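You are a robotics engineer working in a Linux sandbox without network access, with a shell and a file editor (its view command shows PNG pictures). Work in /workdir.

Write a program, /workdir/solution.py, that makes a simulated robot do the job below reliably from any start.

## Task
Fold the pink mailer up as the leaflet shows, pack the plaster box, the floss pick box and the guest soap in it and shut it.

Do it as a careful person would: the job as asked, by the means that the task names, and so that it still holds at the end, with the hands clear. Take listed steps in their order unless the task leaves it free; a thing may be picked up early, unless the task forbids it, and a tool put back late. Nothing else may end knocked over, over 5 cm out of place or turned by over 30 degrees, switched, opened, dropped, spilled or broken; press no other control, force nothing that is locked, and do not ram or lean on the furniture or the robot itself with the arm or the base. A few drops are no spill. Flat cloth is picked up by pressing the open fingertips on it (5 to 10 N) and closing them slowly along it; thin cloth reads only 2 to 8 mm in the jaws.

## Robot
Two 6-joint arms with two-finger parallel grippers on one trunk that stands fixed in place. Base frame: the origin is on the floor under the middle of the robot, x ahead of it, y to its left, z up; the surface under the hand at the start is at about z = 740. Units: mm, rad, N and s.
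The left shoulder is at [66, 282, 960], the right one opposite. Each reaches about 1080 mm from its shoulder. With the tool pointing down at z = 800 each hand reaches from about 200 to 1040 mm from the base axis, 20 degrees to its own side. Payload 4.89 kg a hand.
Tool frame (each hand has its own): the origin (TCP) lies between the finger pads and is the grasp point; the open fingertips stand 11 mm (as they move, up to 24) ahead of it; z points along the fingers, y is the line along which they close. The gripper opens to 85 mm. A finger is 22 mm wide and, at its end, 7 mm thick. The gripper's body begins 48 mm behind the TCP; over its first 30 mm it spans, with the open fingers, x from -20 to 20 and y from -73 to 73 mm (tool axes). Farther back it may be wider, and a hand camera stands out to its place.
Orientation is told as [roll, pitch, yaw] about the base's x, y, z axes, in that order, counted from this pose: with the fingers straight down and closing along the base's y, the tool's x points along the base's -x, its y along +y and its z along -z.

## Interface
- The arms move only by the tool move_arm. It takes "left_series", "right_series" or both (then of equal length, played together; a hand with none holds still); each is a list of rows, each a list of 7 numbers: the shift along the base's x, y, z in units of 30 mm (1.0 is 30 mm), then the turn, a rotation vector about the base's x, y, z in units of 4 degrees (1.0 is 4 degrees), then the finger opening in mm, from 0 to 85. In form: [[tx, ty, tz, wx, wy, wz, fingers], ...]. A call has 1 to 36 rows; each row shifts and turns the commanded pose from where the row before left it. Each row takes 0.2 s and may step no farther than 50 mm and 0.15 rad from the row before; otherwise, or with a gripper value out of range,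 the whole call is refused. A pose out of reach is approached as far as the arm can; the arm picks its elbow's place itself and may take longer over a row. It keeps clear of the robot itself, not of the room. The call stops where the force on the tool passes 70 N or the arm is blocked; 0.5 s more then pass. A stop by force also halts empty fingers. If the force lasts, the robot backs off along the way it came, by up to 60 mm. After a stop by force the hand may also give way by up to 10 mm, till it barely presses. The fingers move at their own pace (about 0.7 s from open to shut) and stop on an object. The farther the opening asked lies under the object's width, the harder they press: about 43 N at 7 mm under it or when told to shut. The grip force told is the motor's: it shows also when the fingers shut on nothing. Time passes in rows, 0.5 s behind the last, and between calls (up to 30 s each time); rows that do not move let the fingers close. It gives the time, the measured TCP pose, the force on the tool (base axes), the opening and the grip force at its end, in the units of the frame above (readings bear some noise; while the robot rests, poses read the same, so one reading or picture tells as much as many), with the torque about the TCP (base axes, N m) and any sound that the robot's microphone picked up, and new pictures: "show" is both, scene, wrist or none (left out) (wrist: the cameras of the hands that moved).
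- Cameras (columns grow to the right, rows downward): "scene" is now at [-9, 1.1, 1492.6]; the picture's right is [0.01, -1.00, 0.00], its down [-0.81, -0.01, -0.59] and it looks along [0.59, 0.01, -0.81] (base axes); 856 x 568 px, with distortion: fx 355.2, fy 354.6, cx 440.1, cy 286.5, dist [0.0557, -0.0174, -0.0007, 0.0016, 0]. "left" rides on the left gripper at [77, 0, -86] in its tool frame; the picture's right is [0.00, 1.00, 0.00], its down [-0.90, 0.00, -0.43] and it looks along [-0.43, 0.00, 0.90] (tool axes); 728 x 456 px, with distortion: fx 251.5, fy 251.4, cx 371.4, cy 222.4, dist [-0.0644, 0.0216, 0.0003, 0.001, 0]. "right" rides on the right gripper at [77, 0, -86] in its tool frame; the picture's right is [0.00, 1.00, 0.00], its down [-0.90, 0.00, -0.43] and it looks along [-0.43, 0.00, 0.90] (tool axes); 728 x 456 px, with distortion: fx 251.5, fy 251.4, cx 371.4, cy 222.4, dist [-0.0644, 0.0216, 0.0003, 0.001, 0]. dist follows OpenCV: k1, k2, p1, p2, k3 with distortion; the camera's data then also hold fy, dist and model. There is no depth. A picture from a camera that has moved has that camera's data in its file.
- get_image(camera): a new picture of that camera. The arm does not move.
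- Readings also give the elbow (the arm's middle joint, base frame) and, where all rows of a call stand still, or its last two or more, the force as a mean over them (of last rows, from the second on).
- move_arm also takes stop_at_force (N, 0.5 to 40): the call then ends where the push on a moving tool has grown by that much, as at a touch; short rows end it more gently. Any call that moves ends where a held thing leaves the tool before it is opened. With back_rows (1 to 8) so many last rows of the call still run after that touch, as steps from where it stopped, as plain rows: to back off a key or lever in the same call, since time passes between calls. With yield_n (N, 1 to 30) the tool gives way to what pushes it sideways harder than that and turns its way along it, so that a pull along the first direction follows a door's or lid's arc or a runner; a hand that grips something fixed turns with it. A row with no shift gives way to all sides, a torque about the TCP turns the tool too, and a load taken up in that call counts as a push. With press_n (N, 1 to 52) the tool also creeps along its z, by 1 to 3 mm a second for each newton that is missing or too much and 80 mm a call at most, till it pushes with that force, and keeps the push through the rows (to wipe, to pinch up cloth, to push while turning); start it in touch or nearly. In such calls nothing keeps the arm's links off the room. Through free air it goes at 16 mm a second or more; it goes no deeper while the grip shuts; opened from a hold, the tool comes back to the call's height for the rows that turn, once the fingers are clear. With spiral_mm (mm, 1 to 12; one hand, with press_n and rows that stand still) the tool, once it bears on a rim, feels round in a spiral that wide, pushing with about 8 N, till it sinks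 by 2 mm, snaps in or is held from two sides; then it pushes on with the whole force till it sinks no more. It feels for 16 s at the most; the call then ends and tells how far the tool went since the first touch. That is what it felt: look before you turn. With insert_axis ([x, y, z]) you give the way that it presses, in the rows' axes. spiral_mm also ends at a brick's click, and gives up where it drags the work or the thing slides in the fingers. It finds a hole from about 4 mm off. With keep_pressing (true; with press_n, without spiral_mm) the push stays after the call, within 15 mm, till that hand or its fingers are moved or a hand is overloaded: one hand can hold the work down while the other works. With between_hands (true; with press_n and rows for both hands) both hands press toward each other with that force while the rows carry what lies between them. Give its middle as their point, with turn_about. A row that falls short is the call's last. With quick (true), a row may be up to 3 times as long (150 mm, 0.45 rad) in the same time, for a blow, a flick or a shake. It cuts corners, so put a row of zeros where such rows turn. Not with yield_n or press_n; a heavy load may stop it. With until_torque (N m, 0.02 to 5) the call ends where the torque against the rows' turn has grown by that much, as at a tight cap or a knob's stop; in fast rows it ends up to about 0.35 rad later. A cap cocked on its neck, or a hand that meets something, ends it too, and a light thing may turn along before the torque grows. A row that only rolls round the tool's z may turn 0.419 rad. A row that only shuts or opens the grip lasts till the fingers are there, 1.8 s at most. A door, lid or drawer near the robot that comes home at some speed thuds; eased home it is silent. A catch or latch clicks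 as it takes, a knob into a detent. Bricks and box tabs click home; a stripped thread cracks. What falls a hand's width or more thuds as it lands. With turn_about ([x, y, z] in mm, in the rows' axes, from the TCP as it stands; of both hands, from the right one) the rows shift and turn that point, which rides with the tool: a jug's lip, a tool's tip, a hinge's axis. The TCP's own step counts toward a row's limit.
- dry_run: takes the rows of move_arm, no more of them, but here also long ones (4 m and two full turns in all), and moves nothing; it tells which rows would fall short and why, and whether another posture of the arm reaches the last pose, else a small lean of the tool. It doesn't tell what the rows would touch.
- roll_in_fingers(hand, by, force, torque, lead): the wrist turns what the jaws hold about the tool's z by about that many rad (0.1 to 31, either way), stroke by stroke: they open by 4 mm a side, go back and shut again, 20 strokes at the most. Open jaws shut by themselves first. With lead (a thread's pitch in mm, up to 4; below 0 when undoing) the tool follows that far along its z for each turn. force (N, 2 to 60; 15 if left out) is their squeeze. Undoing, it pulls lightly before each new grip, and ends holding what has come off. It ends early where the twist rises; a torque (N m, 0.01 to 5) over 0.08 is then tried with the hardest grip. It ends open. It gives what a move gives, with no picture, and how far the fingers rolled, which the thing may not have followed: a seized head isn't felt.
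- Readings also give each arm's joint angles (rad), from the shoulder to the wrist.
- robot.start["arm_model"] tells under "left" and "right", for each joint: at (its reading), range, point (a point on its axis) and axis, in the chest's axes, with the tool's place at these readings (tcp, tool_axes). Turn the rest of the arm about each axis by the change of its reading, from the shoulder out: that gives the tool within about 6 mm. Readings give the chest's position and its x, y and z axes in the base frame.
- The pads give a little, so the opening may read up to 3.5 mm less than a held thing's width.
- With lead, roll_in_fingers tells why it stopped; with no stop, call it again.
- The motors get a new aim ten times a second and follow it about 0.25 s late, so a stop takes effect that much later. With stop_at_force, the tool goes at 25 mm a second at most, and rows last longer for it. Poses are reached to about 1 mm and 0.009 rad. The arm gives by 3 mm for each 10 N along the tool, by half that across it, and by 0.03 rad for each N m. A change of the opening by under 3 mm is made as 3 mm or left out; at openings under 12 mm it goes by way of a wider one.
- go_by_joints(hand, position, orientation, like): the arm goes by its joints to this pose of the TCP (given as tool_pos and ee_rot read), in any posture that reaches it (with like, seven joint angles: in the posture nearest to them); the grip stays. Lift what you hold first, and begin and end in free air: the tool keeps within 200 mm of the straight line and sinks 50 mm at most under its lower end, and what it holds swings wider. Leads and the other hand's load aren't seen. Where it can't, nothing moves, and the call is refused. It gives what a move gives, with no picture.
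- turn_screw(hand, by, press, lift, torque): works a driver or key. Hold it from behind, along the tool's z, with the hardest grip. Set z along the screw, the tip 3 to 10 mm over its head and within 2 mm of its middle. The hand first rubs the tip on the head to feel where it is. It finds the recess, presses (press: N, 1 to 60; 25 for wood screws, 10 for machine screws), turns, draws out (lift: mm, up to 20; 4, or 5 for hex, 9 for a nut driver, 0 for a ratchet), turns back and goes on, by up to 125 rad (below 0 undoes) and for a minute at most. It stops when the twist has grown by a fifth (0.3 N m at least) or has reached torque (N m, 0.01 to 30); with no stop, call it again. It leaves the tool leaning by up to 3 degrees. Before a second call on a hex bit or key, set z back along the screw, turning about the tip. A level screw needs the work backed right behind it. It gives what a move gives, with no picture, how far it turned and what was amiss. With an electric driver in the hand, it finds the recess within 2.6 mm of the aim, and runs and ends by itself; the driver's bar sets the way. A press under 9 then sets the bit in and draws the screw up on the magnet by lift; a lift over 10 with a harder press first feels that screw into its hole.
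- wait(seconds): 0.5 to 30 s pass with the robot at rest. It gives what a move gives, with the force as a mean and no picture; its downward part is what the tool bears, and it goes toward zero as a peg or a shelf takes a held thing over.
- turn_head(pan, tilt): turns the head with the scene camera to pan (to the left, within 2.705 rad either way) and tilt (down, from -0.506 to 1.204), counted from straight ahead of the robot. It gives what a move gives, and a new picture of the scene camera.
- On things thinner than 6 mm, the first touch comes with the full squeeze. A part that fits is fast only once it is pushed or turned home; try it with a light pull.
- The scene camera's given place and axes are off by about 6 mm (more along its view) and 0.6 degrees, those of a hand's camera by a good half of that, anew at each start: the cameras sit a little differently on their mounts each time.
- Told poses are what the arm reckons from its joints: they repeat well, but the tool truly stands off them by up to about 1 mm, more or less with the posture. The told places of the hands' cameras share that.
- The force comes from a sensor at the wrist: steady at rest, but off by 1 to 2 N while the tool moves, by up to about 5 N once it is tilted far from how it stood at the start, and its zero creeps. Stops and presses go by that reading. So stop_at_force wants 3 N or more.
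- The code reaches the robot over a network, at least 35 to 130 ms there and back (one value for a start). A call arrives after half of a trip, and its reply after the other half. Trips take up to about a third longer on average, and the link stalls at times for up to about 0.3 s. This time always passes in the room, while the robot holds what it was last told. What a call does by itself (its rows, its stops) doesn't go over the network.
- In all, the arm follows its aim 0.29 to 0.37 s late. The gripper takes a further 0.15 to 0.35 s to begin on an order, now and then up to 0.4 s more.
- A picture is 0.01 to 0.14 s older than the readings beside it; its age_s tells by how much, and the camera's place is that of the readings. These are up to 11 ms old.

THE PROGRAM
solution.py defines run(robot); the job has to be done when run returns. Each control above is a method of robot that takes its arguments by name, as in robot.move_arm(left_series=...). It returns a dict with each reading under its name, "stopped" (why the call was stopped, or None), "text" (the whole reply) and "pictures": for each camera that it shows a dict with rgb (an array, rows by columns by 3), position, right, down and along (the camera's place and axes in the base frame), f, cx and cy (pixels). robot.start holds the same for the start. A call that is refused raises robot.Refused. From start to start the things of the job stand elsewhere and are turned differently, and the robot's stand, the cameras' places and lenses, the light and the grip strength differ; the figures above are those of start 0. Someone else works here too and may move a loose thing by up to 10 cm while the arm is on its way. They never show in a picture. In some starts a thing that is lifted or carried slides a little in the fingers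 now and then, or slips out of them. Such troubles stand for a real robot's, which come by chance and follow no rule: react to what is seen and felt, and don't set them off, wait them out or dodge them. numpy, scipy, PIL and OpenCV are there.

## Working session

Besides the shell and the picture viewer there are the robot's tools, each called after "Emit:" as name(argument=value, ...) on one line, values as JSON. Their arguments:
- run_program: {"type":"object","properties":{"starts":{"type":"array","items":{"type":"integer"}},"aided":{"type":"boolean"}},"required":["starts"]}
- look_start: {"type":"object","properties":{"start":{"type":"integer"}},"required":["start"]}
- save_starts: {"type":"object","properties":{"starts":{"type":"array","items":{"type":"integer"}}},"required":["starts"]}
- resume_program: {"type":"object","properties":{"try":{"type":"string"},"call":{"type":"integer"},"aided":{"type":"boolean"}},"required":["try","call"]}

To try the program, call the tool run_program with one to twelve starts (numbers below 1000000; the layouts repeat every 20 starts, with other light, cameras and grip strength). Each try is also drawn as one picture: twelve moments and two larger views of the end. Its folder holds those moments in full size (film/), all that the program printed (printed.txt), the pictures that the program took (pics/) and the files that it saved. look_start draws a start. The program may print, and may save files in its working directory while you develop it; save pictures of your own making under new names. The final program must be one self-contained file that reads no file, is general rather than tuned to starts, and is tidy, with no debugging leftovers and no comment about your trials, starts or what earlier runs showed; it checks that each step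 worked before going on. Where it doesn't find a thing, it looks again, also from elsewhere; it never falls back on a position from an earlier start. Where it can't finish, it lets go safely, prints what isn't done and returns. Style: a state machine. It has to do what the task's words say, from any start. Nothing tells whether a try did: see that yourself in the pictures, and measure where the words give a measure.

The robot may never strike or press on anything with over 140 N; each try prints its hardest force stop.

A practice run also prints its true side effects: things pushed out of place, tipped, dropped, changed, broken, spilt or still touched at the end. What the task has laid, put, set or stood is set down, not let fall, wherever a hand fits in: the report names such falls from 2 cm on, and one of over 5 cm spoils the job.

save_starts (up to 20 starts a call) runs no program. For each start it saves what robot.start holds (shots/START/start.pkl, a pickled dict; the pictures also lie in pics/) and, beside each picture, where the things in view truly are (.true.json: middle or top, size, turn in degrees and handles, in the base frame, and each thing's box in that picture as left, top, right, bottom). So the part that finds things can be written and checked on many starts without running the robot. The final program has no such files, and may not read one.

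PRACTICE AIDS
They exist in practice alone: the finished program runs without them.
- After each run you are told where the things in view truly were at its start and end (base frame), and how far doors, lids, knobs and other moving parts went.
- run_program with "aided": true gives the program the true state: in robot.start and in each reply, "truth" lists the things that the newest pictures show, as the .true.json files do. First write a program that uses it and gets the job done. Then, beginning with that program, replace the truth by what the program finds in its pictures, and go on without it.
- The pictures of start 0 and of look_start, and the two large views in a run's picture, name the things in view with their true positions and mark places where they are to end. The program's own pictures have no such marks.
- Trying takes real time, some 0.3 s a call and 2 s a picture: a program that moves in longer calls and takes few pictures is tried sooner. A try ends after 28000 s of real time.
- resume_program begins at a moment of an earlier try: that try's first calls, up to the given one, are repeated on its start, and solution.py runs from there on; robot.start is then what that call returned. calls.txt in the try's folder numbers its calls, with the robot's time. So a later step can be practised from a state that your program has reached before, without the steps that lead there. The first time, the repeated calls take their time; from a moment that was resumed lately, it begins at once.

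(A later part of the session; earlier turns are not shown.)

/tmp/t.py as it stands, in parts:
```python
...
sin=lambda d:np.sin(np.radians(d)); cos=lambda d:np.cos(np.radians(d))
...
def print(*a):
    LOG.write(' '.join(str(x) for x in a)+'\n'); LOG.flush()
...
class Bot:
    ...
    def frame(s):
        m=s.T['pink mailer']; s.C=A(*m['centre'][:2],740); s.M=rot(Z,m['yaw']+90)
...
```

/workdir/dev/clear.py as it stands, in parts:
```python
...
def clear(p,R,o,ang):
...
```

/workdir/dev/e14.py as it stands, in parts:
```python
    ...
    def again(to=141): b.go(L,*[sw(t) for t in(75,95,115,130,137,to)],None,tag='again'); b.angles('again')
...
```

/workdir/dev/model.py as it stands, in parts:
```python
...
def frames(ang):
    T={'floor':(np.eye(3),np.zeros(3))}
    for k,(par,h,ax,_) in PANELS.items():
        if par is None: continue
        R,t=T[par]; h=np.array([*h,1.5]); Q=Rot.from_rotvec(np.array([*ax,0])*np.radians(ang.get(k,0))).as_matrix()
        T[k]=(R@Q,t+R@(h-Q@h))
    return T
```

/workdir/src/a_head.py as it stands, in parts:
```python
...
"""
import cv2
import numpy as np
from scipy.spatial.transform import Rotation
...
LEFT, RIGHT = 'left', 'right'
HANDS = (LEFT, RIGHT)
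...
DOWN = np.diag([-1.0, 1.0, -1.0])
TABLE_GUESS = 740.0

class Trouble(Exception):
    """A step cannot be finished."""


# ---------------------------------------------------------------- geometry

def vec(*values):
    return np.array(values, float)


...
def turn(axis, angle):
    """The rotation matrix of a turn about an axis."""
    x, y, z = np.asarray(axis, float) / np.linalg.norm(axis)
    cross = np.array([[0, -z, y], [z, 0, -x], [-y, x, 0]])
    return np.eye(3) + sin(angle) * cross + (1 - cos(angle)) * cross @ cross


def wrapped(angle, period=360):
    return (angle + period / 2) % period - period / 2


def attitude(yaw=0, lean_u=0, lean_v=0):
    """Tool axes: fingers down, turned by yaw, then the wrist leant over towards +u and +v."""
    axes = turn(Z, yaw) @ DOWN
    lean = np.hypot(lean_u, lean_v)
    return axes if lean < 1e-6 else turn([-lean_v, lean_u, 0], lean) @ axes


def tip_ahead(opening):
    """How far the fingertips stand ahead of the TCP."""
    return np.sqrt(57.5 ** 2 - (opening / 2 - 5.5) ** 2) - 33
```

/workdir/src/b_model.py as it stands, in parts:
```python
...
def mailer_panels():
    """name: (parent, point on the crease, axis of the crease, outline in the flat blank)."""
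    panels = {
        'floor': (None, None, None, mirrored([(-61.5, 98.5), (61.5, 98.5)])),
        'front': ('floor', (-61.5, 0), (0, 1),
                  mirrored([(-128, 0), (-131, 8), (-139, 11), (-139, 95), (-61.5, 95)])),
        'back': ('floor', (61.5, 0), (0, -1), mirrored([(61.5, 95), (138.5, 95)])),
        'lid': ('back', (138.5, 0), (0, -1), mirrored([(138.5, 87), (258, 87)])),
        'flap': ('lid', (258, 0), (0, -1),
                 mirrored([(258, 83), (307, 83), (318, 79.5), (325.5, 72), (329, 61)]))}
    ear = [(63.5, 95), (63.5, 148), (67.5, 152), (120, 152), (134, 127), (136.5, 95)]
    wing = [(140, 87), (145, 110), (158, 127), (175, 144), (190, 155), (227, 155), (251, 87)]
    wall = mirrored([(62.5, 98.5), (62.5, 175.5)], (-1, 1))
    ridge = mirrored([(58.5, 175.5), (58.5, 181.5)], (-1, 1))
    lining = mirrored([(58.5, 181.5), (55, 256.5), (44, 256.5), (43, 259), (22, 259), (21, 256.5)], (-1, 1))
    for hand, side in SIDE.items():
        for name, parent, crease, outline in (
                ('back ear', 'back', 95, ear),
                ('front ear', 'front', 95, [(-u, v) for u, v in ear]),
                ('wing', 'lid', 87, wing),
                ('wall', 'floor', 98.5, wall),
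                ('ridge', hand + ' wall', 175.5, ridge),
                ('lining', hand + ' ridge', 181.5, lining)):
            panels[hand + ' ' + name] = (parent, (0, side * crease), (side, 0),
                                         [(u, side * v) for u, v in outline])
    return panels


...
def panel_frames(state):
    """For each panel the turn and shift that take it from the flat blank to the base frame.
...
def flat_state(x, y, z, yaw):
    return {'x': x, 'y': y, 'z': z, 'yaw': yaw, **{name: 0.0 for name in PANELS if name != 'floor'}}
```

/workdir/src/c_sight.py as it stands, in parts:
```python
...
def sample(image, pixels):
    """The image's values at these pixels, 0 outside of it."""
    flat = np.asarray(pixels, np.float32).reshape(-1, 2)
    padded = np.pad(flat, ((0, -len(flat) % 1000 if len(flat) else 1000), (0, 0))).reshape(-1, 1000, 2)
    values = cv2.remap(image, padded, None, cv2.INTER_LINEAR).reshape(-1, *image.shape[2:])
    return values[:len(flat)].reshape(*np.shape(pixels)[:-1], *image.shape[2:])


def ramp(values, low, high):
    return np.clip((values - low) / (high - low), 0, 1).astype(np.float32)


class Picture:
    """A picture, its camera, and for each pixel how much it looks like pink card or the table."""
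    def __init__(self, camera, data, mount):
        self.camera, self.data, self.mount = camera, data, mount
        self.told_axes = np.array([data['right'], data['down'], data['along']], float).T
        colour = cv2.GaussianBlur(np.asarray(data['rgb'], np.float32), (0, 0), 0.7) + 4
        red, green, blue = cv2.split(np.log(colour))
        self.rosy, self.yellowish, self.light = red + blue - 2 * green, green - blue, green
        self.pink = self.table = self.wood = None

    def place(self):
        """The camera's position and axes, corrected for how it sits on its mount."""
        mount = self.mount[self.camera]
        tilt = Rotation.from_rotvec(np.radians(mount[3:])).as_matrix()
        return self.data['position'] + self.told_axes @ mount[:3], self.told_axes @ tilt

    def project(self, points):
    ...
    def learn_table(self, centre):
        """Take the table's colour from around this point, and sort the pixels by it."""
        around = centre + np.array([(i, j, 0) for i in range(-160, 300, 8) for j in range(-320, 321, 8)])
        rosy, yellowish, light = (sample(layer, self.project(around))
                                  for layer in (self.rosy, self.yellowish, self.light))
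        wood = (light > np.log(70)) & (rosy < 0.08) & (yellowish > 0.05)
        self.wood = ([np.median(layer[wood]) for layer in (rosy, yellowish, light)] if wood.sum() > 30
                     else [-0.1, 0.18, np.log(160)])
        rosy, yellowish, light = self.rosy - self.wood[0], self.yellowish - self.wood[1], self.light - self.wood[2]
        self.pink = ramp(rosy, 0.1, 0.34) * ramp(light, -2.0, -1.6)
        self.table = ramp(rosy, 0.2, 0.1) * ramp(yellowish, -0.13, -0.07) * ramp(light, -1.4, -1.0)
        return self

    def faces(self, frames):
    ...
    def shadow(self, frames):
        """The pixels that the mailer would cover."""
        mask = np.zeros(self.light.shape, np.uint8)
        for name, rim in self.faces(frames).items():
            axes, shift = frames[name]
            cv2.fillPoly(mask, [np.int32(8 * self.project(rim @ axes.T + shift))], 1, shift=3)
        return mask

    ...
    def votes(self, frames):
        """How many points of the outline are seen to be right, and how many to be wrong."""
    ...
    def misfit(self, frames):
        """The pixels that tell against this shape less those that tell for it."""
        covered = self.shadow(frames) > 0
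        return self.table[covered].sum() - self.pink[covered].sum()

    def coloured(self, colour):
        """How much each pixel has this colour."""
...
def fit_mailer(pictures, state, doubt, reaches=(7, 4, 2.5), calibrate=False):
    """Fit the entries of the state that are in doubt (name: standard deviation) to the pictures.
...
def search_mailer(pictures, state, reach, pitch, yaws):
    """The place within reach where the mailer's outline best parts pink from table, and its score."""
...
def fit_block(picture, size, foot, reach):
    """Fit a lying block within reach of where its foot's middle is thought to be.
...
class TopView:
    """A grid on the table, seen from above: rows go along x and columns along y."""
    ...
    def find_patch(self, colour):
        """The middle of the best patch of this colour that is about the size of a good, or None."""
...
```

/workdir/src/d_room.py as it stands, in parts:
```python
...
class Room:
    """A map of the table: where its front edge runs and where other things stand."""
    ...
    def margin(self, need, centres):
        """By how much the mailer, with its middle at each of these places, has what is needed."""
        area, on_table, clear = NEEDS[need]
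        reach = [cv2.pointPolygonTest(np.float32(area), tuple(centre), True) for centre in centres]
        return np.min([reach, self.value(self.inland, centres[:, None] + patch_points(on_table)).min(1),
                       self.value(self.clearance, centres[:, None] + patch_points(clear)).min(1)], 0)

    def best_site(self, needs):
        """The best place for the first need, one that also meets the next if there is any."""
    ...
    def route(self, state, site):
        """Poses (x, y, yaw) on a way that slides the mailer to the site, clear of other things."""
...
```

```bash
cd /workdir && python3 - <<'E'
import re
s=open('src/a_head.py').read()
s=s.replace('''import cv2
import numpy as np''','''import re
from collections import Counter, namedtuple

import cv2
import numpy as np''')
s=s.replace('''class Trouble(Exception):
    """A step cannot be finished."""
''','''class Trouble(Exception):
    """The job cannot be finished."""


class Stalled(Exception):
    """A move ran into something."""
''')
open('src/a_head.py','w').write(s)
s=open('src/c_sight.py').read()
s=s.replace('''        """The pixels that tell against this shape less those that tell for it."""
        covered = self.shadow(frames) > 0
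        return self.table[covered].sum() - self.pink[covered].sum()
''','''        """The area (mm2) that tells against this shape less the area that tells for it."""
        covered = self.shadow(frames)
        pixel = np.linalg.norm(frames['floor'][1] - self.place()[0]) / self.data['f']
        return cv2.mean(self.against, covered)[0] * cv2.countNonZero(covered) * pixel ** 2
''')
s=s.replace('''        self.pink = self.table = self.wood = None''','''        self.pink = self.table = self.against = self.wood = None''')
s=s.replace('''ramp(light, -1.4, -1.0)
        return self''','''ramp(light, -1.4, -1.0)
        self.against = self.table - self.pink
        return self''')
open('src/c_sight.py','w').write(s)
E
cat > src/e_arms.py <<'E'


# ---------------------------------------------------------------- the arms

# What is None stays as it was; step is the longest row on the way there.
Pose = namedtuple('Pose', 'position axes opening step', defaults=(None, None, None, 48.0))
STAY = Pose()


class Arms:
    """Takes the hands through poses and keeps the latest readings."""

    def __init__(self, robot):
        self.robot, self.reading = robot, robot.start
        self.aim = {hand: self.measured(hand) for hand in HANDS}
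        self.trail = {hand: [] for hand in HANDS}
        self.pressing, self.clicks = {}, 0

    def call(self, control, **arguments):
        self.reading = getattr(self.robot, control)(**arguments)
        self.clicks += sum(line.count('click') for line in self.reading['text'].splitlines()
                           if line.startswith('heard'))
        return self.reading

    def measured(self, hand):
        axes = Rotation.from_euler('xyz', self.reading[hand + '_ee_rot']).as_matrix() @ DOWN
        return Pose(vec(*self.reading[hand + '_tool_pos']), axes, float(np.clip(self.reading[hand + '_opening'], 0, 85)))

    def tip(self, hand):
        pose = self.measured(hand)
        return pose.position + pose.axes[:, 2] * tip_ahead(pose.opening)

    def force(self, hand):
        return vec(*self.reading[hand + '_force'])

    def sync(self, hand):
        self.aim[hand] = self.measured(hand)._replace(opening=self.aim[hand].opening)

    def stations(self, hand, way):
        """The way cut up into one pose for each row."""
        last, stations = self.aim[hand], []
        for pose in way:
            pose = Pose(*(old if new is None else new for old, new in zip(last, pose)))
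            shift, spin = pose.position - last.position, Rotation.from_matrix(pose.axes @ last.axes.T).as_rotvec()
            count = int(np.ceil(max(1, np.linalg.norm(shift) / pose.step, np.linalg.norm(spin) / 0.148)))
            stations += [Pose(last.position + shift * share, Rotation.from_rotvec(spin * share).as_matrix() @ last.axes,
                              pose.opening) for share in np.arange(1, count + 1) / count]
            last = pose
        return stations

    def row(self, hand, station):
        last, self.aim[hand] = self.aim[hand], station
        spin = Rotation.from_matrix(station.axes @ last.axes.T).as_rotvec(degrees=True)
        return [float(value) for value in (*(station.position - last.position) / 30, *spin / 4, station.opening)]

    def move(self, ways, restarts=1, **options):
        """Take each hand along its way. It gives 'touch' or 'lost' if that ended the move."""
        plans = {hand: self.stations(hand, way) for hand, way in ways.items()}
        length = max(map(len, plans.values()))
        for hand, plan in plans.items():
            plan += plan[-1:] * (length - len(plan))
            self.pressing.pop(hand, None)
        for first in range(0, length, 36):
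            series = {hand + '_series': [self.row(hand, station) for station in plan[first:first + 36]]
                      for hand, plan in plans.items()}
            why = self.call('move_arm', **series, **options)['stopped'] or ''
            stop = re.search(r'row (\d+)', why)
            reached = first + (int(stop[1]) - 1 if stop else 0 if why else 36)
            for hand, plan in plans.items():
                self.trail[hand] += plan[first:reached]
                if why or 'press_n' in options:
                    self.aim[hand] = self.aim[hand]._replace(position=self.measured(hand).position)
            if 'as was asked' in why:
                return 'touch'
            if why:
                return self.go_on(plans, reached, 'held thing' in why, restarts, options)
        return None

    def go_on(self, plans, reached, lost, restarts, options):
        """Take up a move that was cut short, because something left the fingers or by force."""
        for hand in plans:
            self.sync(hand)
        if lost and not restarts:
            return 'lost'
        if not lost:
            for hand, force in list(self.pressing.items()):
                self.sync(hand)
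                self.press(hand, force)
            if not restarts:
                raise Stalled(*plans)
            reached, restarts = max(reached - 2, 0), restarts - 1
        ways = {hand: plan[reached:] for hand, plan in plans.items()}
        return self.move(ways, restarts, **options)

    def press(self, hand, force, rows=3):
        """Press down, and keep the push up until that hand is moved again."""
        stop = self.move({hand: [STAY] * rows}, 0, press_n=force, insert_axis=[0, 0, -1], keep_pressing=True)
        if not stop:
            self.pressing[hand] = force
        return stop

    def back_out(self, hands):
        """Go back the way that these hands came since they were last in the open."""
        self.move({hand: self.trail[hand][::-1] + [STAY] for hand in hands}, 2)
        for hand in hands:
            self.trail[hand] = []
            self.sync(hand)
E
cat > src/f_track.py <<'E'


# ---------------------------------------------------------------- keeping track of the mailer

CAMERAS = ('scene', LEFT, RIGHT)
SWING = {'front': (0, 110), 'back': (0, 110), 'lid': (-10, 95), 'flap': (0, 115), 'ear': (-60, 100),
         'wing': (-10, 110), 'wall': (0, 90), 'ridge': (0, 95), 'lining': (0, 125)}


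def scan_crease(pictures, state, name):
    """The angle of a crease that suits the pictures best; the present one where they don't tell."""
    low, high = SWING[name.split()[-1]]
    angles = np.r_[state[name], np.arange(low, high + 1, 5)]
    shapes = (panel_frames({**state, name: angle}) for angle in angles)
    misfit = [sum(picture.misfit(frames) for picture in pictures) for frames in shapes]
    return angles[(misfit + 12 * np.minimum(np.abs(angles - state[name]), 30)).argmin()]


class Mailer:
    """What is known of the mailer's place and shape, and tool poses in its frame."""

    def __init__(self, arms):
        self.arms, self.state = arms, flat_state(550, 100, TABLE_GUESS, 0)
        self.mount = {camera: np.zeros(6) for camera in CAMERAS}
        self.loose = set()

    def __getitem__(self, name):
        return self.state[name]

    def axes(self):
        return turn(Z, self['yaw'])

    def point(self, local):
        return vec(self['x'], self['y'], self['z']) + self.axes() @ local

    def local(self, point):
        return (point - self.point(np.zeros(3))) @ self.axes()

    def pose(self, tip, axes, opening=0, offset=0, step=48):
        """The pose that has the fingertips' middle at tip, or a point offset from it along the jaws."""
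        return Pose(self.point(tip - axes @ vec(0, offset, tip_ahead(opening))), self.axes() @ axes, opening, step)

    def picture(self, camera, centre=None):
        data = self.arms.call('get_image', camera=camera)['pictures'][camera]
        return Picture(camera, data, self.mount).learn_table(self.point(np.zeros(3)) if centre is None else centre)

    def fasten(self, angles):
        """These creases can no longer move."""
        self.state.update(angles)
        self.loose -= set(angles)

    def explain(self, pictures, state, unsure):
        """The best state near this one, and the outline's votes for and against it."""
        for name in unsure:
            state = {**state, name: scan_crease(pictures, state, name)}
        doubt = {'x': 6, 'y': 6, 'yaw': 2, **{name: 6 if name in unsure else 2 for name in PANELS if name in self.loose}}
        state = fit_mailer(pictures, state, doubt)[0]
        return state, *sum(picture.votes(panel_frames(state)) for picture in pictures)

    def look(self, expected=()):
        """Bring the state up to date. The creases with an expected angle may have any other too."""
        expected = dict(expected)
        self.state.update(expected)
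        self.loose |= set(expected)
        pictures = [self.picture(camera) for camera in CAMERAS]
        state, right, wrong = self.explain(pictures, self.state, expected)
        for reach, pitch, yaws in ((18, 3, range(-4, 5, 2)), (136, 8, range(-32, 33, 4))):
            if right > 60 and wrong < 0.12 * right:
                break
            other = self.explain(pictures, search_mailer(pictures, self.state, reach, pitch, yaws)[0], expected)
            if other[1] - other[2] > 1.1 * (right - wrong) + 5:
                state, right, wrong = other
        self.state = state
        return right > 60 and wrong < 0.3 * right
E
```

```text
(no output)
```

```bash
cd /workdir && cat > src/g_ways.py <<'E'


# ---------------------------------------------------------------- places for the fingers

# A Place is a pose in the mailer's frame, told by the fingertips (see Mailer.pose).
Place = namedtuple('Place', 'tip axes opening offset step', defaults=(0, 0, 48))
Hold = namedtuple('Hold', 'hand force way')
FINGER_WIDTH, FINGER_THICKNESS = 22, 7
MID_CARD = CARD / 2


def rest(hand):
    side = SIDE[hand]
    return Place(vec(20, 220 * side, 170), attitude(0, 0, 30 * side))


def beside_ears(hand):
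    side = SIDE[hand]
    return Place(vec(0, 225 * side, 50), attitude(90 * side, 0, 55 * side))


def beside_lid(hand):
    side = SIDE[hand]
    return Place(vec(45, 215 * side, 230), attitude(90 * side, 0, 35 * side), 60)


def shifted(place, *shift):
    return place._replace(tip=place.tip + shift, step=48)


def half_finger(axes, way):
    """How far the shut fingers reach from their middle in this direction."""
    return FINGER_WIDTH / 2 * abs(axes[:, 0] @ way) + FINGER_THICKNESS * abs(axes[:, 1] @ way)


def behind_panel(hinge, out, length, axes, angle, depth, opening=0, step=48):
    """A finger bears on the outside of a panel that stands at this angle, depth short of its end."""
    along, normal = out * cos(angle) + Z * sin(angle), out * sin(angle) - Z * cos(angle)
    up_tool = -axes[:, 2]
    tip = hinge + MID_CARD * normal + (length * along - depth * up_tool if up_tool @ normal < 0
                                       else (length - depth) * along)
    flat, edge = axes[:, 1] @ out, axes[:, 0] @ out
    if abs(flat) > abs(edge):
        return Place(tip, axes, opening, -np.sign(flat) * (opening / 2 + FINGER_THICKNESS), step)
    return Place(tip + np.sign(edge) * axes[:, 0] * FINGER_WIDTH / 2, axes, opening, 0, step)


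def round_crease(crease, inward, normal, axes, radius, angle, half_thickness, least, wide):
    """One finger folds a panel round its crease, while the other backs the panel that bears it."""
    along = -radius * cos(angle) - half_thickness * sin(angle)
    across = radius * sin(angle) - half_thickness * cos(angle) - FINGER_THICKNESS * np.clip((100 - angle) / 20, 0, 1)
    opening = max(across + half_thickness, least) + np.interp(angle, [105, 125], [12, 0])
    opening = float(np.clip(max(opening, wide) if angle < 90 else opening, 0, 85))
    tip = crease + inward * (along - FINGER_WIDTH / 2 * abs(axes[:, 0] @ inward)) + normal * across
    return Place(tip, axes, opening, np.sign(axes[:, 1] @ normal) * opening / 2)


def forward(angle):
    """The direction that is tipped from upright towards the front by this angle."""
    return vec(-sin(angle), 0, cos(angle))


def outside(angle):
    """The outer normal of the lid or the flap when it runs along forward(angle)."""
    return vec(cos(angle), 0, sin(angle))


LID_CREASE, LID_LENGTH, FLAP_LENGTH = vec(61.5, 0, 78.5), 119.5, 71


def over_flap(angle, opening=14, higher=0):
    """The right hand has the flap's free edge between its fingers, with the lid upright."""
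    lean = np.interp(angle, [30, 100], [0, 25])
    edge = LID_CREASE + (0, -30, LID_LENGTH) + FLAP_LENGTH * forward(angle) + MID_CARD * outside(angle)
    depth = (14 if angle - lean < 90 else 21) / np.tan(np.radians(angle - lean))
    return Place(edge + 5 * outside(lean) - forward(lean) * (depth - higher), attitude(-90, -lean), opening, 0, 25)


def astride_lid(lid, flap, radius=47, higher=0, wide=None):
    """The left hand has one finger behind the lid and the other on the outside of the flap."""
    lean = np.interp(lid, [0, 55], [0, 20])
    axes, jaws, crease = attitude(90, -lean), outside(lean), LID_CREASE + 15 * Y
    on_flap = crease + LID_LENGTH * forward(lid) + radius * forward(lid + flap) + MID_CARD * outside(lid + flap)
    opening = (crease + MID_CARD * outside(lid) - on_flap) @ outside(lid) / (jaws @ outside(lid))
    if wide:
        return Place(on_flap + jaws * (opening - wide / 2), axes, wide, 0, 20)
    on_flap = on_flap + jaws * FINGER_THICKNESS * max(90 - lid - flap + lean, 0) / 30
    opening = float(min(opening + np.interp(flap, [85, 105], [10, 0]), 85))
    return Place(on_flap + jaws * opening / 2 + forward(lean) * higher, axes, opening, 0, 20)


def on_lid(lid):
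    """The open left hand bears on the lid with its rear finger."""
    spot = LID_CREASE + 15 * Y + np.interp(lid, [63, 85], [76, 100]) * forward(lid) + MID_CARD * outside(lid)
    return Place(spot - 42.5 * outside(20), attitude(90, -20), 85, 0, 12)


def holds():
    """The ways to hold the mailer down. Each begins in the open, and the hand presses at its end."""
    def on_card(force, u, v, axes, opening, gap, *first):
        low = half_finger(axes, Z) + CARD
        tips = [*first, (u, v, low + 15), (u, v, low + gap)]
        return Hold(RIGHT, force, [Place(vec(*tip), axes, opening) for tip in tips])

    on_front = Place(vec(-61.5, -60, 45), attitude(90))
    table = {
        'middle': on_card(12, 0, 0, attitude(0, -8), 76, 7, (-35, -170, 150), (-25, 0, 120)),
        'floor': on_card(52, 30, -45, attitude(0, 0, -30), 0, 3, (10, -150, 130), (30, -45, 60)),
        'flat wall': on_card(38, 0, -160, attitude(0, 0, -42), 0, 3, (0, -170, 120)),
        'front': Hold(RIGHT, 28, [
            Place(vec(-20, -200, 120), attitude(20, 0, -30), 50), Place(vec(-75, -160, 130), attitude(60, 0, -10), 50),
            Place(vec(-66, -60, 120), attitude(90), 50), Place(vec(-65, -60, 45), attitude(90), 50),
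            on_front._replace(opening=20), *[on_front] * 4])}
    for hand, side in SIDE.items():
        on_wall = Place(vec(-18, 95.5 * side, 17.5), attitude())
        table[hand + ' wall'] = Hold(hand, 25, [
            Place(vec(-30, 190 * side, 150), attitude(0, 0, 15 * side), 45), Place(vec(-25, 100 * side, 120), attitude(), 45),
            on_wall._replace(opening=45), *[on_wall] * 4])
        axes = attitude(-90 * side, 0, 25 * side)
        on_ridge = Place(vec(-18, 100 * side, 80) + 6 * axes[:, 0], axes, 56)
        table[hand + ' ridge'] = Hold(hand, 32, [
            Place(vec(-30, 220 * side, 150), attitude(0, 0, 30 * side), 56), shifted(on_ridge, 0, 45 * side, 50),
            shifted(on_ridge, 0, 0, 18), shifted(on_ridge, 0, 0, 5)])
    return table


HOLDS = holds()
E
cat > src/h_job.py <<'E'


# ---------------------------------------------------------------- the job

# name: colour and size, in the order of the stack
GOODS = {'plaster box': ('blue', vec(90, 50, 17)), 'floss pick box': ('green', vec(85, 48, 17)),
         'guest soap': ('yellow', vec(75, 46, 18))}
TRAY_FLOOR, GRASP_HEIGHT, CARRY_HEIGHT, PACKING_LEAN = 4, 4, 44, -7
RIGHT_ARM_AXIS, WRIST_LENGTH, LEAST_REACH = vec(60, -420), 242, 283
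LOOKOUTS = ((560, -230, 260), (640, -430, 260), (480, -60, 260), (420, -330, 260), (680, -100, 300))
MOST_TRIES = 6


class Job:
    """The steps of the job. Each gives whether it was seen or felt to have worked."""

    def __init__(self, robot):
        self.robot, self.arms = robot, Arms(robot)
        self.mailer = Mailer(self.arms)
        self.overview = self.room = self.carried = None
        self.holding, self.goods, self.packed = {}, {}, []
        self.attempt = 0

    # -------- moving and holding

    def go(self, hand, *way, restarts=1, **options):
        poses = [self.mailer.pose(*part) if isinstance(part, Place) else part for part in way]
        return self.arms.move({hand: poses}, restarts, **options)

    def by(self, hand, shift, step=48):
        """The hand's present aim, shifted along the mailer's axes."""
        return Pose(self.arms.aim[hand].position + self.mailer.axes() @ shift, step=step)

    def withdraw(self, hand, *way):
        """Go to a place in the open, and make sure there that the aim is where the hand is."""
        self.go(hand, *way)
        self.arms.trail[hand] = []
        if np.linalg.norm(self.arms.measured(hand).position - self.arms.aim[hand].position) > 2.5:
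            self.arms.sync(hand)

    def release(self, hand):
        if hand in self.holding:
            way = HOLDS[self.holding.pop(hand)].way
            loosen = [Pose(opening=way[0].opening), STAY, STAY] if way[0].opening > way[-1].opening else []
            self.withdraw(hand, *loosen, self.by(hand, Z * (120 - self.mailer.local(self.arms.tip(hand))[2])))
            self.arms.sync(hand)
            self.withdraw(hand, *[place for place in way[::-1] if place.tip[2] > 100])

    def retire(self, hand):
        """Let go of the mailer and go to the hand's place of rest."""
        self.release(hand)
        if np.linalg.norm(self.mailer.pose(*rest(hand)).position - self.arms.aim[hand].position) > 25:
            self.withdraw(hand, rest(hand))

    def hold(self, name):
        """See to it that the mailer is held down in this way."""
        hand, force, way = HOLDS[name]
        for _ in range(4):
            astray = np.linalg.norm((self.mailer.local(self.arms.tip(hand)) - way[-1].tip)[:2])
            if self.holding.get(hand) == name and astray < 14:
                if hand in self.arms.pressing or not self.arms.press(hand, force):
                    return
            else:
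                self.release(hand)
                self.go(hand, *way)
                self.holding[hand], self.arms.trail[hand] = name, []
                self.arms.press(hand, force)
                self.look()
        raise Trouble('the mailer cannot be held down')

    def look(self, expected=()):
        """Look at the mailer; if it doesn't show well, look again with the free hands elsewhere."""
        if not self.mailer.look(expected):
            for hand in HANDS:
                if hand not in self.holding and not (hand == RIGHT and self.carried):
                    self.withdraw(hand, shifted(rest(hand), -40, 40 * SIDE[hand], 70))
            if not self.mailer.look({name: self.mailer[name] for name in PANELS if name in self.mailer.loose}):
                raise Trouble('the mailer is not to be seen')

    # -------- finding the blank and making room

    def find_blank(self):
        if self.attempt:
            self.arms.move({hand: [Pose(vec(520, 480 * side, 1080), DOWN)] for hand, side in SIDE.items()})
            self.arms.call('turn_head', pan=(0.1, 0.4, -0.3)[self.attempt % 3], tilt=0.95)
            self.overview = self.mailer.picture('scene')
        else:
            self.overview = Picture('scene', self.robot.start['pictures']['scene'], self.mailer.mount)
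            self.overview.learn_table(self.mailer.point(np.zeros(3)))
        state, match = TopView(self.overview, TABLE_GUESS).find_blank()
        if match < 0.6:
            return False
        self.mailer.state = state
        return True

    def measure_blank(self):
        """Look at the blank from several sides and feel its height. That also calibrates the cameras."""
        mailer, pictures = self.mailer, [self.overview]
        centre = vec(max(mailer['x'], 460), np.clip(mailer['y'], 50, 300), mailer['z'])
        for yaw, lean, height in ((75, 15, 210), (-75, 15, 190), (0, 0, 260)):
            self.arms.move({hand: [Pose(centre + (0, 175 * side, height), attitude(yaw * side, 0, lean * side), 0)]
                            for hand, side in SIDE.items()})
            pictures += [mailer.picture(hand) for hand in HANDS]
        doubt = {'x': 15, 'y': 15, 'yaw': 4}
        mailer.state = fit_mailer(pictures, mailer.state, {**doubt, 'z': 8}, (25, 16, 9, 4, 2.5), True)[0]
        votes = [picture.votes(panel_frames(mailer.state)) for picture in pictures]
        if any(wrong > 0.3 * right + 10 for right, wrong in votes) or sum(votes)[0] < 500:
            mailer.mount.update({camera: np.zeros(6) for camera in CAMERAS})
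            return False
        surveyed = mailer.state
        self.retire(LEFT)
        self.hold('middle')
        height = self.arms.tip(RIGHT)[2] - half_finger(self.arms.aim[RIGHT].axes, Z) - CARD
        surveyed = fit_mailer(pictures, {**surveyed, 'z': height}, doubt, (4, 2.5), True)[0]
        mailer.state['z'] = height
        self.room = Room(TopView(self.overview, height), surveyed)
        self.goods = {name: self.spot(self.overview, name) for name in GOODS}
        return True

    def suits(self, need, slack=0):
        here = vec(self.mailer['x'], self.mailer['y'])
        return abs(wrapped(self.mailer['yaw'])) < 4 + slack / 3 and self.room.margin(need, here[None])[0] > -slack

    def make_room(self, *needs, slack=0):
        """Slide the mailer to where the first of these needs is met, unless it is met already."""
        mailer = self.mailer
        if self.suits(needs[0], slack):
            return
        site = self.room.best_site(needs)
        for force in (12, 18, 25, 32, None):
            astray = np.linalg.norm(site - (mailer['x'], mailer['y']))
            if self.suits(needs[0], -3) or (astray < 8 + slack and abs(wrapped(mailer['yaw'])) < 4):
                return
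            if not force:
                raise Trouble('the mailer does not slide')
            self.retire(LEFT)
            self.hold('middle')
            tool, start, way = self.arms.aim[RIGHT], vec(mailer['x'], mailer['y'], wrapped(mailer['yaw'])), []
            arm, axes = mailer.local(tool.position), mailer.axes().T @ tool.axes
            for goal in self.room.route(mailer.state, site):
                count = int(max(np.linalg.norm((goal - start)[:2]) / 12, abs(goal - start)[2] / 2.5)) + 1
                for x, y, yaw in np.linspace(start, goal, count + 1)[1:]:
                    mailer.state.update(x=x, y=y, yaw=yaw)
                    way.append(Pose(mailer.point(arm), mailer.axes() @ axes))
                start = goal
            self.go(RIGHT, *way, press_n=force, insert_axis=[0, 0, -1])
            self.look()

    # -------- raising the front and the back

    def lift(self, hand, hinge, out, length, push, to):
        """Push on the free edge of a flat panel and carry it up by friction. It gives whether it came along."""
        arms, outward = self.arms, self.mailer.axes() @ out
        start = hinge + out * (length + half_finger(DOWN, out) + 6)
        self.go(hand, *(Place(start + Z * height, DOWN) for height in (110, 14, 4)))
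        self.go(hand, self.by(hand, -9 * Z, 0.7), stop_at_force=4)
        ground, bias = arms.aim[hand].position[2], arms.force(hand) @ outward
        self.go(hand, self.by(hand, 0.7 * Z), STAY, self.by(hand, 0.7 * Z - 4 * out, 4),
                self.by(hand, 0.5 * Z - 8.5 * out, 1.5), STAY, STAY, restarts=0)
        for _ in range(6):
            force, rise = arms.force(hand) @ outward - bias, arms.measured(hand).position[2] - ground
            if force > push - 2 or rise > 2.2:
                break
            advance = 3.5 if force < 2.5 else min((push - force) / 2.3, 4)
            sink = (rise - 0.5) * (1 + min(advance * 2.3 / max(force, 3), 1)) if rise > 0.9 else 0
            self.go(hand, self.by(hand, -advance * out - sink * Z, 2), STAY, STAY, restarts=0)
        preload = (arms.measured(hand).position - arms.aim[hand].position) @ outward
        pivot = arms.aim[hand].position + outward * (preload - length)
        angles = np.arange(3, to + 1, 4)
        radii = length - np.interp(angles, [24, 50], [preload, min(preload, 3.5)])
        self.go(hand, *(Pose(pivot + (outward * cos(angle) + Z * sin(angle)) * radius)
                        for angle, radius in zip(angles, radii)), STAY, restarts=0)
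        carried = arms.force(hand) @ outward - bias > 1.8
        self.go(hand, self.by(hand, 8 * out, 3), self.by(hand, 40 * out), Place(start + Z * 120, DOWN))
        return carried

    def lift_flap(self):
        if self.mailer['flap'] < 15:
            self.make_room('flap', 'front', 'fold', slack=4 * self.attempt)
            self.hold('floor')
            carried = self.lift(LEFT, vec(258, -35, 0), X, 71, min(13 + 2 * self.attempt, 19), 60)
            self.withdraw(LEFT, Place(vec(150, 200, 150), attitude(0, 0, 25)))
            self.look({'flap': 27 if carried else 0})
        return self.mailer['flap'] >= 15

    def lift_front(self, only_if_handy=False):
        if self.mailer['front'] < 12:
            if only_if_handy and not self.suits('front'):
                return True
            self.make_room('front', 'fold', slack=4 * self.attempt)
            self.hold('floor')
            self.go(LEFT, Place(vec(-60, 170, 130), DOWN))
            carried = self.lift(LEFT, vec(-61.5, -35, 0), -X, 77.5, min(18 + 1.5 * self.attempt, 22), 52)
            self.withdraw(LEFT, Place(vec(-60, 170, 130), DOWN), rest(LEFT))
            self.look({'front': 22 if carried else 0})
        return self.mailer['front'] >= 12

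    def raise_back(self):
        """Take the flap from below and swing the back, the lid and the flap up as one."""
        def behind(angle):
            return behind_panel(vec(61.5, -60, MID_CARD), X, np.interp(angle, [7, 30], [257, 260]), DOWN, angle,
                                np.interp(angle, [7, 30, 150], [26, 30, 18]))

        if self.mailer['back'] < 35:
            self.make_room('flap', 'front', 'fold', slack=12)
            self.hold('flat wall')
            self.go(LEFT, *(Place(vec(*tip), DOWN) for tip in ((346, -60, 120), (346, -60, 40), (345, -60, 6))),
                    *map(behind, (7, 9, 12, 16, 21, 27, *range(34, 131, 8), 136)), STAY)
            self.withdraw(LEFT, *map(behind, range(126, 65, -11)), Place(vec(230, 0, 260), DOWN),
                          Place(vec(210, 230, 230), DOWN), rest(LEFT))
            self.look({'back': 58, 'flap': self.mailer['flap']})
            self.mailer.loose.add('lid')
        return self.mailer['back'] >= 35

    def fold_back(self):
        """Fold the back so far over that it springs back to upright."""
        def behind(angle):
            axes = attitude(-90, np.interp(angle, [70, 130], [45, 20]))
            return behind_panel(vec(61.5, 0, MID_CARD), X, 62, axes, angle, 0, step=20)

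        if self.mailer['back'] < 82:
            self.make_room('fold', slack=4 * self.attempt)
            self.hold('flat wall')
            self.go(LEFT, Place(vec(200, 230, 220), attitude(-45, 10)), Place(vec(240, 0, 200), attitude(-90, 15)),
                    Place(vec(200, 0, 110), attitude(-90, 40)), *map(behind, range(45, 136, 10)),
                    *map(behind, np.linspace(141, min(158 + 3 * self.attempt, 166), 6)), STAY)
            self.arms.call('wait', seconds=7 + 2 * self.attempt)
            self.withdraw(LEFT, *map(behind, (150, 142, 125, 105, 85, 70)), Place(vec(170, 90, 130), attitude(-90, 30)),
                          Place(vec(130, 230, 170), attitude(-60, 10)), rest(LEFT))
            self.look({'back': 90, 'left back ear': -20, 'right back ear': -20})
        return self.mailer['back'] >= 82

    def fold_front(self):
        def behind(angle):
            return behind_panel(vec(-61.5, -70, MID_CARD), -X, 77.5, DOWN, angle, 16)

        self.make_room('fold', slack=12)
        self.hold('flat wall')
        tips = (-80, 200, 150), (-168, -40, 90), (-168, -70, 50), (-168, -70, 8)
        self.go(LEFT, *(Place(vec(*tip), DOWN) for tip in tips), *map(behind, (*range(16, 130, 10), 134)),
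                *map(behind, np.linspace(141, min(152 + 3 * self.attempt, 160), 5)), STAY)
        self.arms.call('wait', seconds=4 + 2 * self.attempt)
        self.withdraw(LEFT, *map(behind, (147, 140, 125, 105, 85, 72)), Place(vec(-105, -50, 120), DOWN),
                      Place(vec(-90, 130, 130), DOWN), beside_ears(LEFT))
        self.look({'front': 86, 'left front ear': -11, 'right front ear': -11})
        return self.mailer['front'] >= 74

    # -------- the ears and the side walls

    def hold_for_side(self, hand):
        """The other hand holds the mailer down while this one works on its side."""
        self.make_room('fold', slack=20)
        self.hold('front' if hand == LEFT else 'left wall')
        self.release(hand)

    def fold_ear(self, hand, end):
        side, name, outward = SIDE[hand], f'{hand} {end} ear', 1 if end == 'back' else -1

        def behind(angle, radius=42):
            axes = turn(Z, side * outward * np.interp(angle, [70, 150], [0, 15])) @ attitude(90 * side, 0, 57 * side)
            along, normal = vec(-outward * sin(angle), side * cos(angle), 0), vec(outward * cos(angle), side * sin(angle), 0)
            crease = vec(63.5 * outward, 95 * side, 20)
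            return Place(crease + radius * along + normal * (MID_CARD + half_finger(axes, normal)), axes)

        self.hold_for_side(hand)
        start = np.clip(self.mailer[name] - 14 - 6 * self.attempt, -55, -32)
        self.go(hand, beside_ears(hand), shifted(behind(start, 46), 0, 52 * side, 14), behind(start, 46),
                *map(behind, np.linspace(start + 16, 162, 13)), STAY, STAY, STAY)
        self.withdraw(hand, behind(135), behind(100), shifted(behind(100), 0, 85 * side, 20), beside_ears(hand))
        self.look({name: 85})
        return self.mailer[name] >= 45

    def square_back(self):
        """Folding its ear pushes the back out; the side wall only rolls over the ear if it is upright."""
        axes = attitude(90, 48, 22)

        def behind(angle):
            return behind_panel(vec(61.5, 70, MID_CARD), X, 56, axes, angle, 0, step=10)

        if self.mailer['back'] < 87:
            self.hold_for_side(LEFT)
            way = [beside_ears(LEFT), Place(vec(100, 215, 60), attitude(90, 25, 45)), Place(vec(125, 155, 62), axes),
                   Place(vec(110, 75, 57), axes), behind(76)]
            self.go(LEFT, *way, behind(94 + 8 * self.attempt), STAY, STAY)
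            self.withdraw(LEFT, *way[::-1])
            self.look({'back': 90})
        return self.mailer['back'] >= 85

    def lift_lining(self, hand):
        side, name = SIDE[hand], hand + ' lining'
        if self.mailer[name] < 25:
            self.hold_for_side(hand)
            carried = self.lift(hand, vec(0, 178.5 * side, 0), side * Y, 79.5, min(11 + 2 * self.attempt, 17), 56)
            self.look({hand + ' ridge': 12 * carried, name: 45 * carried})
        return self.mailer[name] >= 25

    def roll_wall(self, hand):
        """Swing a side wall up by its lining, roll the lining over the ears and pinch the two together."""
        side = SIDE[hand]
        ridge = vec(-18, 95.5 * side, 78.5)

        def behind(angle):
            axes = attitude(0, 0, side * np.interp(angle, [9, 69], [35, 0]))
            return behind_panel(vec(-18, 98.5 * side, MID_CARD), side * Y, 156, axes, angle,
                                np.interp(angle, [9, 16, 60, 88], [15, 24, 26, 38]), np.interp(angle, [50, 82], [0, 50]))

        def rolling(angle):
            return round_crease(ridge, -Z, -side * Y, DOWN, np.interp(angle, [70, 180], [38, 62]), angle, 4.5, 0, 50)

        if self.mailer[hand + ' wall'] > 25:
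            raise Trouble(f'the {hand} wall stands half raised')
        self.hold_for_side(hand)
        self.go(hand, Place(vec(0, 280 * side, 110), DOWN), Place(vec(-9, 285 * side, 45), attitude(0, 0, 20 * side)),
                Place(vec(-18, 278 * side, 8), attitude(0, 0, 35 * side)),
                *map(behind, (9, 12, 16, 21, 27, *range(34, 83, 8), 88)))
        self.go(hand, *map(rolling, (*range(15, 91, 12), *range(96, 170, 8))), Place(ridge - 61 * Z, DOWN, 14),
                *[Place(ridge - 61 * Z, DOWN)] * 4)
        if 6.5 < self.arms.measured(hand).opening < 13:
            self.holding[hand] = hand + ' wall'
            self.mailer.fasten({hand + ' wall': 90, hand + ' ridge': 90, hand + ' lining': 90,
                                hand + ' back ear': 90, hand + ' front ear': 90})
            return True
        self.withdraw(hand, Pose(opening=50), STAY, STAY, self.by(hand, 170 * Z), rest(hand))
        self.look({hand + ' wall': 10, hand + ' ridge': 0, hand + ' lining': 30})
        return False

    def lock_wall(self, hand):
        """Ease the pinch and press on the ridge with the palm until the tabs click into the floor."""
        arms, pinch = self.arms, HOLDS[hand + ' wall'].way[-1]
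        clicks = arms.clicks
        if self.attempt:
            self.go(hand, Pose(opening=40), STAY, STAY, self.by(hand, 25 * Z))
            arms.sync(hand)
            self.look()
            self.go(hand, *[pinch] * 4)
        position = np.r_[arms.measured(hand).position[:2], arms.aim[hand].position[2]]
        self.go(hand, Pose(position, opening=(9.5, 9, 10)[self.attempt % 3]), *[STAY] * 4)
        for _ in range(6):
            if hand in arms.pressing:
                arms.call('wait', seconds=1.5)
            else:
                arms.press(hand, 52, 4)
            if arms.clicks > clicks:
                break
        else:
            return False
        arms.trail[hand] = []
        if hand == LEFT:
            self.go(hand, Pose(opening=0), STAY, STAY)
        self.mailer.state['front'] = 90
        self.look()
        return True

    # -------- packing

    def spot(self, picture, name, guess=None):
        """A good's foot and yaw, or None. It is sought where it was, and then in the whole picture."""
        colour, size = GOODS[name]
        height = self.mailer['z'] + TRAY_FLOOR
        for thorough in ([False] if guess else []) + [True]:
            middle = TopView(picture, height + size[2]).find_patch(colour) if thorough else guess[0][:2]
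            if middle is not None:
                foot, yaw, match = fit_block(picture, size, vec(*middle, height), 20)
                if match > 0.7:
                    return foot, yaw
        return None

    def search_good(self, name):
        """Look for a good from one place after another."""
        for x, y, height in LOOKOUTS:
            below = vec(x, y, self.mailer['z'])
            self.withdraw(RIGHT, self.by(RIGHT, Z * max(below[2] + 200 - self.arms.tip(RIGHT)[2], 0)),
                          Pose(below + Z * height, DOWN))
            for camera in (RIGHT, 'scene'):
                found = self.spot(self.mailer.picture(camera, below), name)
                if found:
                    return found
        return None

    def grasp(self, name, height, opening):
        """The pose above a good's foot. It leans out as far as a place near the arm's own axis asks."""
        foot, yaw = self.goods[name]
        yaw = self.mailer['yaw'] + wrapped(yaw - self.mailer['yaw'], 180)
        for lean in range(PACKING_LEAN, 19):
            axes = turn(Z, yaw) @ attitude(0, lean)
            if np.linalg.norm((foot - WRIST_LENGTH * axes[:, 2])[:2] - RIGHT_ARM_AXIS) > LEAST_REACH:
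                break
        return Pose(foot + Z * height - axes[:, 2] * tip_ahead(GOODS[name][1][1]), axes, opening)

    def pick(self, name):
        if name in self.packed:
            return True
        arms, width = self.arms, GOODS[name][1][1]
        for hand in HANDS:
            self.release(hand)
        self.retire(LEFT)
        self.make_room('fold', slack=40)
        self.release(RIGHT)
        self.goods[name] = self.goods[name] or self.search_good(name)
        if not self.goods[name]:
            raise Trouble(f'the {name} is not to be seen')
        for height in (120, 38, 38, 38):
            self.withdraw(RIGHT, self.grasp(name, height, width + 18))
            before = self.goods[name]
            self.goods[name] = now = self.spot(self.mailer.picture(RIGHT, before[0]), name, before)
            if not now:
                return False
            if height < 100 and np.linalg.norm(now[0] - before[0]) < 6 and abs(wrapped(now[1] - before[1], 180)) < 6:
                break
        down = self.grasp(name, GRASP_HEIGHT, width + 18)
        if not self.go(RIGHT, self.grasp(name, 28, width + 18), down._replace(step=5), stop_at_force=6):
            for squeeze in (1.5, 4.5):
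                self.go(RIGHT, Pose(opening=width - squeeze), STAY)
                if self.gripping():
                    break
            if self.gripping() and not self.go(RIGHT, self.by(RIGHT, CARRY_HEIGHT * Z, 15), restarts=0) and self.gripping():
                self.carried = name
                return True
        self.withdraw(RIGHT, Pose(opening=width + 18), STAY, self.by(RIGHT, 80 * Z))
        return False

    def gripping(self):
        return self.arms.reading['right_finger_force'] > 7

    def shows_in_box(self, name):
        """Whether the right hand, above the box, sees this good's colour in it."""
        picture = self.mailer.picture(RIGHT)
        rim = np.array([self.mailer.point(vec(u, v, 60)) for u in range(-55, 56, 3) for v in range(-85, 86, 3)])
        return 9 * sample(picture.coloured(GOODS[name][0]), picture.project(rim)).sum() > 300

    def place(self, name):
        """Carry a good over the right wall and set it down on the stack."""
        if name in self.packed:
            return True
        size, axes = GOODS[name][1], attitude(0, PACKING_LEAN)
        tilt = np.degrees(np.arccos(np.clip(-self.arms.aim[RIGHT].axes[2, 0], -1, 1))) - 90 - PACKING_LEAN
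        height = CARD + sum(GOODS[other][1][2] for other in self.packed) + GRASP_HEIGHT + size[0] / 2 * abs(sin(tilt))

        def carry(*tips, step=35, **options):
            way = [self.mailer.pose(vec(*tip), axes, size[1], step=step)._replace(opening=None) for tip in tips]
            return self.go(RIGHT, *way, restarts=0, **options)

        lost = carry((-10, -250, TRAY_FLOOR + GRASP_HEIGHT + CARRY_HEIGHT)) or not self.gripping()
        if not lost:
            self.look()
            lost = carry((-10, -200, 105), (-8, 0, 105), (3, 0, height + 9)) or not self.gripping()
        if not lost:
            carry((3, 0, height - 8), step=1.2, stop_at_force=4)
        self.carried = self.goods[name] = None
        way = [Pose(opening=size[1] + 14), STAY, self.by(RIGHT, Z * (125 - self.mailer.local(self.arms.tip(RIGHT))[2]), 30)]
        self.withdraw(RIGHT, *way, Place(vec(-10, 0, 125), axes, size[1] + 14))
        if self.shows_in_box(name):
            self.packed.append(name)
        self.withdraw(RIGHT, Place(vec(-20, -200, 150), axes, size[1] + 14))
        return name in self.packed

    # -------- shutting

    def hold_ridge(self, hand):
        self.make_room('fold', slack=30)
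        self.hold(hand + ' ridge')
        self.release(LEFT if hand == RIGHT else RIGHT)

    def fold_flap(self):
        self.hold_ridge(LEFT)
        start, beyond = max(self.mailer['flap'], 30), min(132 + 5 * self.attempt, 145)
        self.go(RIGHT, Place(vec(-40, -170, 200), DOWN, 45), Place(vec(-30, -140, 300), attitude(-40), 45),
                over_flap(start, 50, 60), over_flap(start, 50, 2), over_flap(start), STAY, STAY,
                *map(over_flap, np.arange(start + 8, 95, 8)), *map(over_flap, np.linspace(102, beyond, 5)), STAY)
        self.withdraw(RIGHT, *map(over_flap, (110, 90, 70)), over_flap(60, 14, 40),
                      Place(vec(0, -160, 290), attitude(-90, 0, -15), 60), beside_lid(RIGHT))
        self.look({'flap': 70})
        return self.mailer['flap'] >= 52

    def fold_wing(self, hand):
        side, name = SIDE[hand], hand + ' wing'

        def folding(angle, radius=48):
            crease = vec(61.5, 87 * side, 122)
            return round_crease(crease, -side * Y, -X, attitude(90 * side, 0, 72 * side), radius, angle, MID_CARD, 8, 60)

        self.hold_ridge(LEFT if hand == RIGHT else RIGHT)
        self.go(hand, beside_lid(hand), shifted(folding(-25, 50), 0, 60 * side, 15), folding(-25, 50),
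                *map(folding, range(-12, 80, 13)), *map(folding, np.linspace(92, 174, 7)), *[STAY] * (1 + 10 * self.attempt))
        self.withdraw(hand, folding(140), folding(115, 45), folding(95, 42), shifted(folding(95, 42), 0, 85 * side, 30),
                      beside_lid(hand))
        self.look({name: 90})
        return self.mailer[name] >= 75

    def shut_lid(self):
        """Swing the lid down with the flap held in, so that it passes inside the front, and press it home."""
        self.hold_ridge(RIGHT)
        lid, tucked = np.clip(self.mailer['lid'], 0, 45), 114 + 2 * self.attempt
        flap = np.clip(self.mailer['flap'] - 8, 45, 80)
        self.go(LEFT, beside_lid(LEFT), Place(vec(0, 165, 300), attitude(90), 60), astride_lid(lid, flap, 52, 50),
                *(astride_lid(lid, angle, np.interp(angle, [70, 110], [52, 47])) for angle in np.linspace(flap, tucked, 6)),
                STAY, *(astride_lid(angle, tucked) for angle in (*np.arange(lid + 6, 49, 6), 52, 56, 60, 63)), STAY)
        self.go(LEFT, astride_lid(63, tucked, wide=85), STAY, STAY, *map(on_lid, (67, 72, 77, 82, 86, 89)), STAY,
                shifted(on_lid(89), 0, 0, -8)._replace(step=2), STAY, STAY, STAY)
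        self.withdraw(LEFT, self.by(LEFT, 20 * Z, 8), self.by(LEFT, 110 * Z), Place(vec(-60, 200, 190), attitude(90, 0, 25), 85))
        self.look({'lid': 90, 'flap': 89})
        return self.is_shut()

    def is_shut(self):
        return self.mailer['lid'] >= 84

    def stand_clear(self):
        for hand in HANDS:
            self.retire(hand)
        self.arms.call('wait', seconds=2)
        self.look({'lid': self.mailer['lid']})
        return self.is_shut()

    def let_go(self):
        """Set down what is carried and take both hands off the mailer."""
        if self.carried:
            self.go(RIGHT, self.by(RIGHT, -110 * Z, 3), stop_at_force=4)
            self.go(RIGHT, Pose(opening=70), STAY, STAY, self.by(RIGHT, 120 * Z))
        for hand in HANDS:
            self.release(hand)


# ---------------------------------------------------------------- the state machine

# A state that works leads to the one below it; one that fails is tried again, or leads back.
State = namedtuple('State', 'step arguments back', defaults=((), None))
STATES = {
    'find the blank': State(Job.find_blank),
    'measure the blank': State(Job.measure_blank, back='find the blank'),
    'lift the flap': State(Job.lift_flap),
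    'lift the front if it lies handy': State(Job.lift_front, (True,)),
    'raise the back': State(Job.raise_back, back='lift the flap'),
    'lift the front': State(Job.lift_front),
    'fold the back up': State(Job.fold_back),
    'fold the front up': State(Job.fold_front, back='lift the front'),
    'fold the left back ear in': State(Job.fold_ear, (LEFT, 'back')),
    'square the back': State(Job.square_back),
    'fold the left front ear in': State(Job.fold_ear, (LEFT, 'front')),
    'lift the left lining': State(Job.lift_lining, (LEFT,)),
    'roll the left wall': State(Job.roll_wall, (LEFT,), 'lift the left lining'),
    'lock the left wall': State(Job.lock_wall, (LEFT,)),
    'fold the right back ear in': State(Job.fold_ear, (RIGHT, 'back')),
    'fold the right front ear in': State(Job.fold_ear, (RIGHT, 'front')),
    'lift the right lining': State(Job.lift_lining, (RIGHT,)),
    'roll the right wall': State(Job.roll_wall, (RIGHT,), 'lift the right lining'),
    'lock the right wall': State(Job.lock_wall, (RIGHT,)),
    'pick the plaster box': State(Job.pick, ('plaster box',)),
    'pack the plaster box': State(Job.place, ('plaster box',), 'pick the plaster box'),
    'pick the floss pick box': State(Job.pick, ('floss pick box',)),
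    'pack the floss pick box': State(Job.place, ('floss pick box',), 'pick the floss pick box'),
    'pick the guest soap': State(Job.pick, ('guest soap',)),
    'pack the guest soap': State(Job.place, ('guest soap',), 'pick the guest soap'),
    'fold the flap': State(Job.fold_flap),
    'fold the right wing': State(Job.fold_wing, (RIGHT,)),
    'fold the left wing': State(Job.fold_wing, (LEFT,)),
    'shut the lid': State(Job.shut_lid),
    'stand clear': State(Job.stand_clear, back='shut the lid')}


def enter(job, name):
    """Run one state. If a hand runs into something, it backs out and the state has failed."""
    try:
        return STATES[name].step(job, *STATES[name].arguments)
    except Stalled as stall:
        job.arms.back_out(stall.args)
        job.look({crease: job.mailer[crease] for crease in PANELS if crease in job.mailer.loose})
        return False


def run(robot):
    job, names, failures, index = Job(robot), list(STATES), Counter(), 0
    try:
        while index < len(names):
            name, back = names[index], STATES[names[index]].back
            job.attempt = failures[name] + (failures[names[1]] if index == 0 else 0)
            if enter(job, name):
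                index += 1
                continue
            failures[name] += 1
            if failures[name] == MOST_TRIES:
                raise Trouble(f'it failed {MOST_TRIES} times to {name}')
            index = names.index(back or name)
        print('The mailer is folded, packed and shut.')
    except (Trouble, Stalled, robot.Refused) as trouble:
        try:
            job.let_go()
        except (Stalled, robot.Refused):
            print('A hand could not be taken clear.')
        print(f'Stopped: {trouble}. Not done: {", ".join(names[index:])}.')
E
```

```text
(no output)
```

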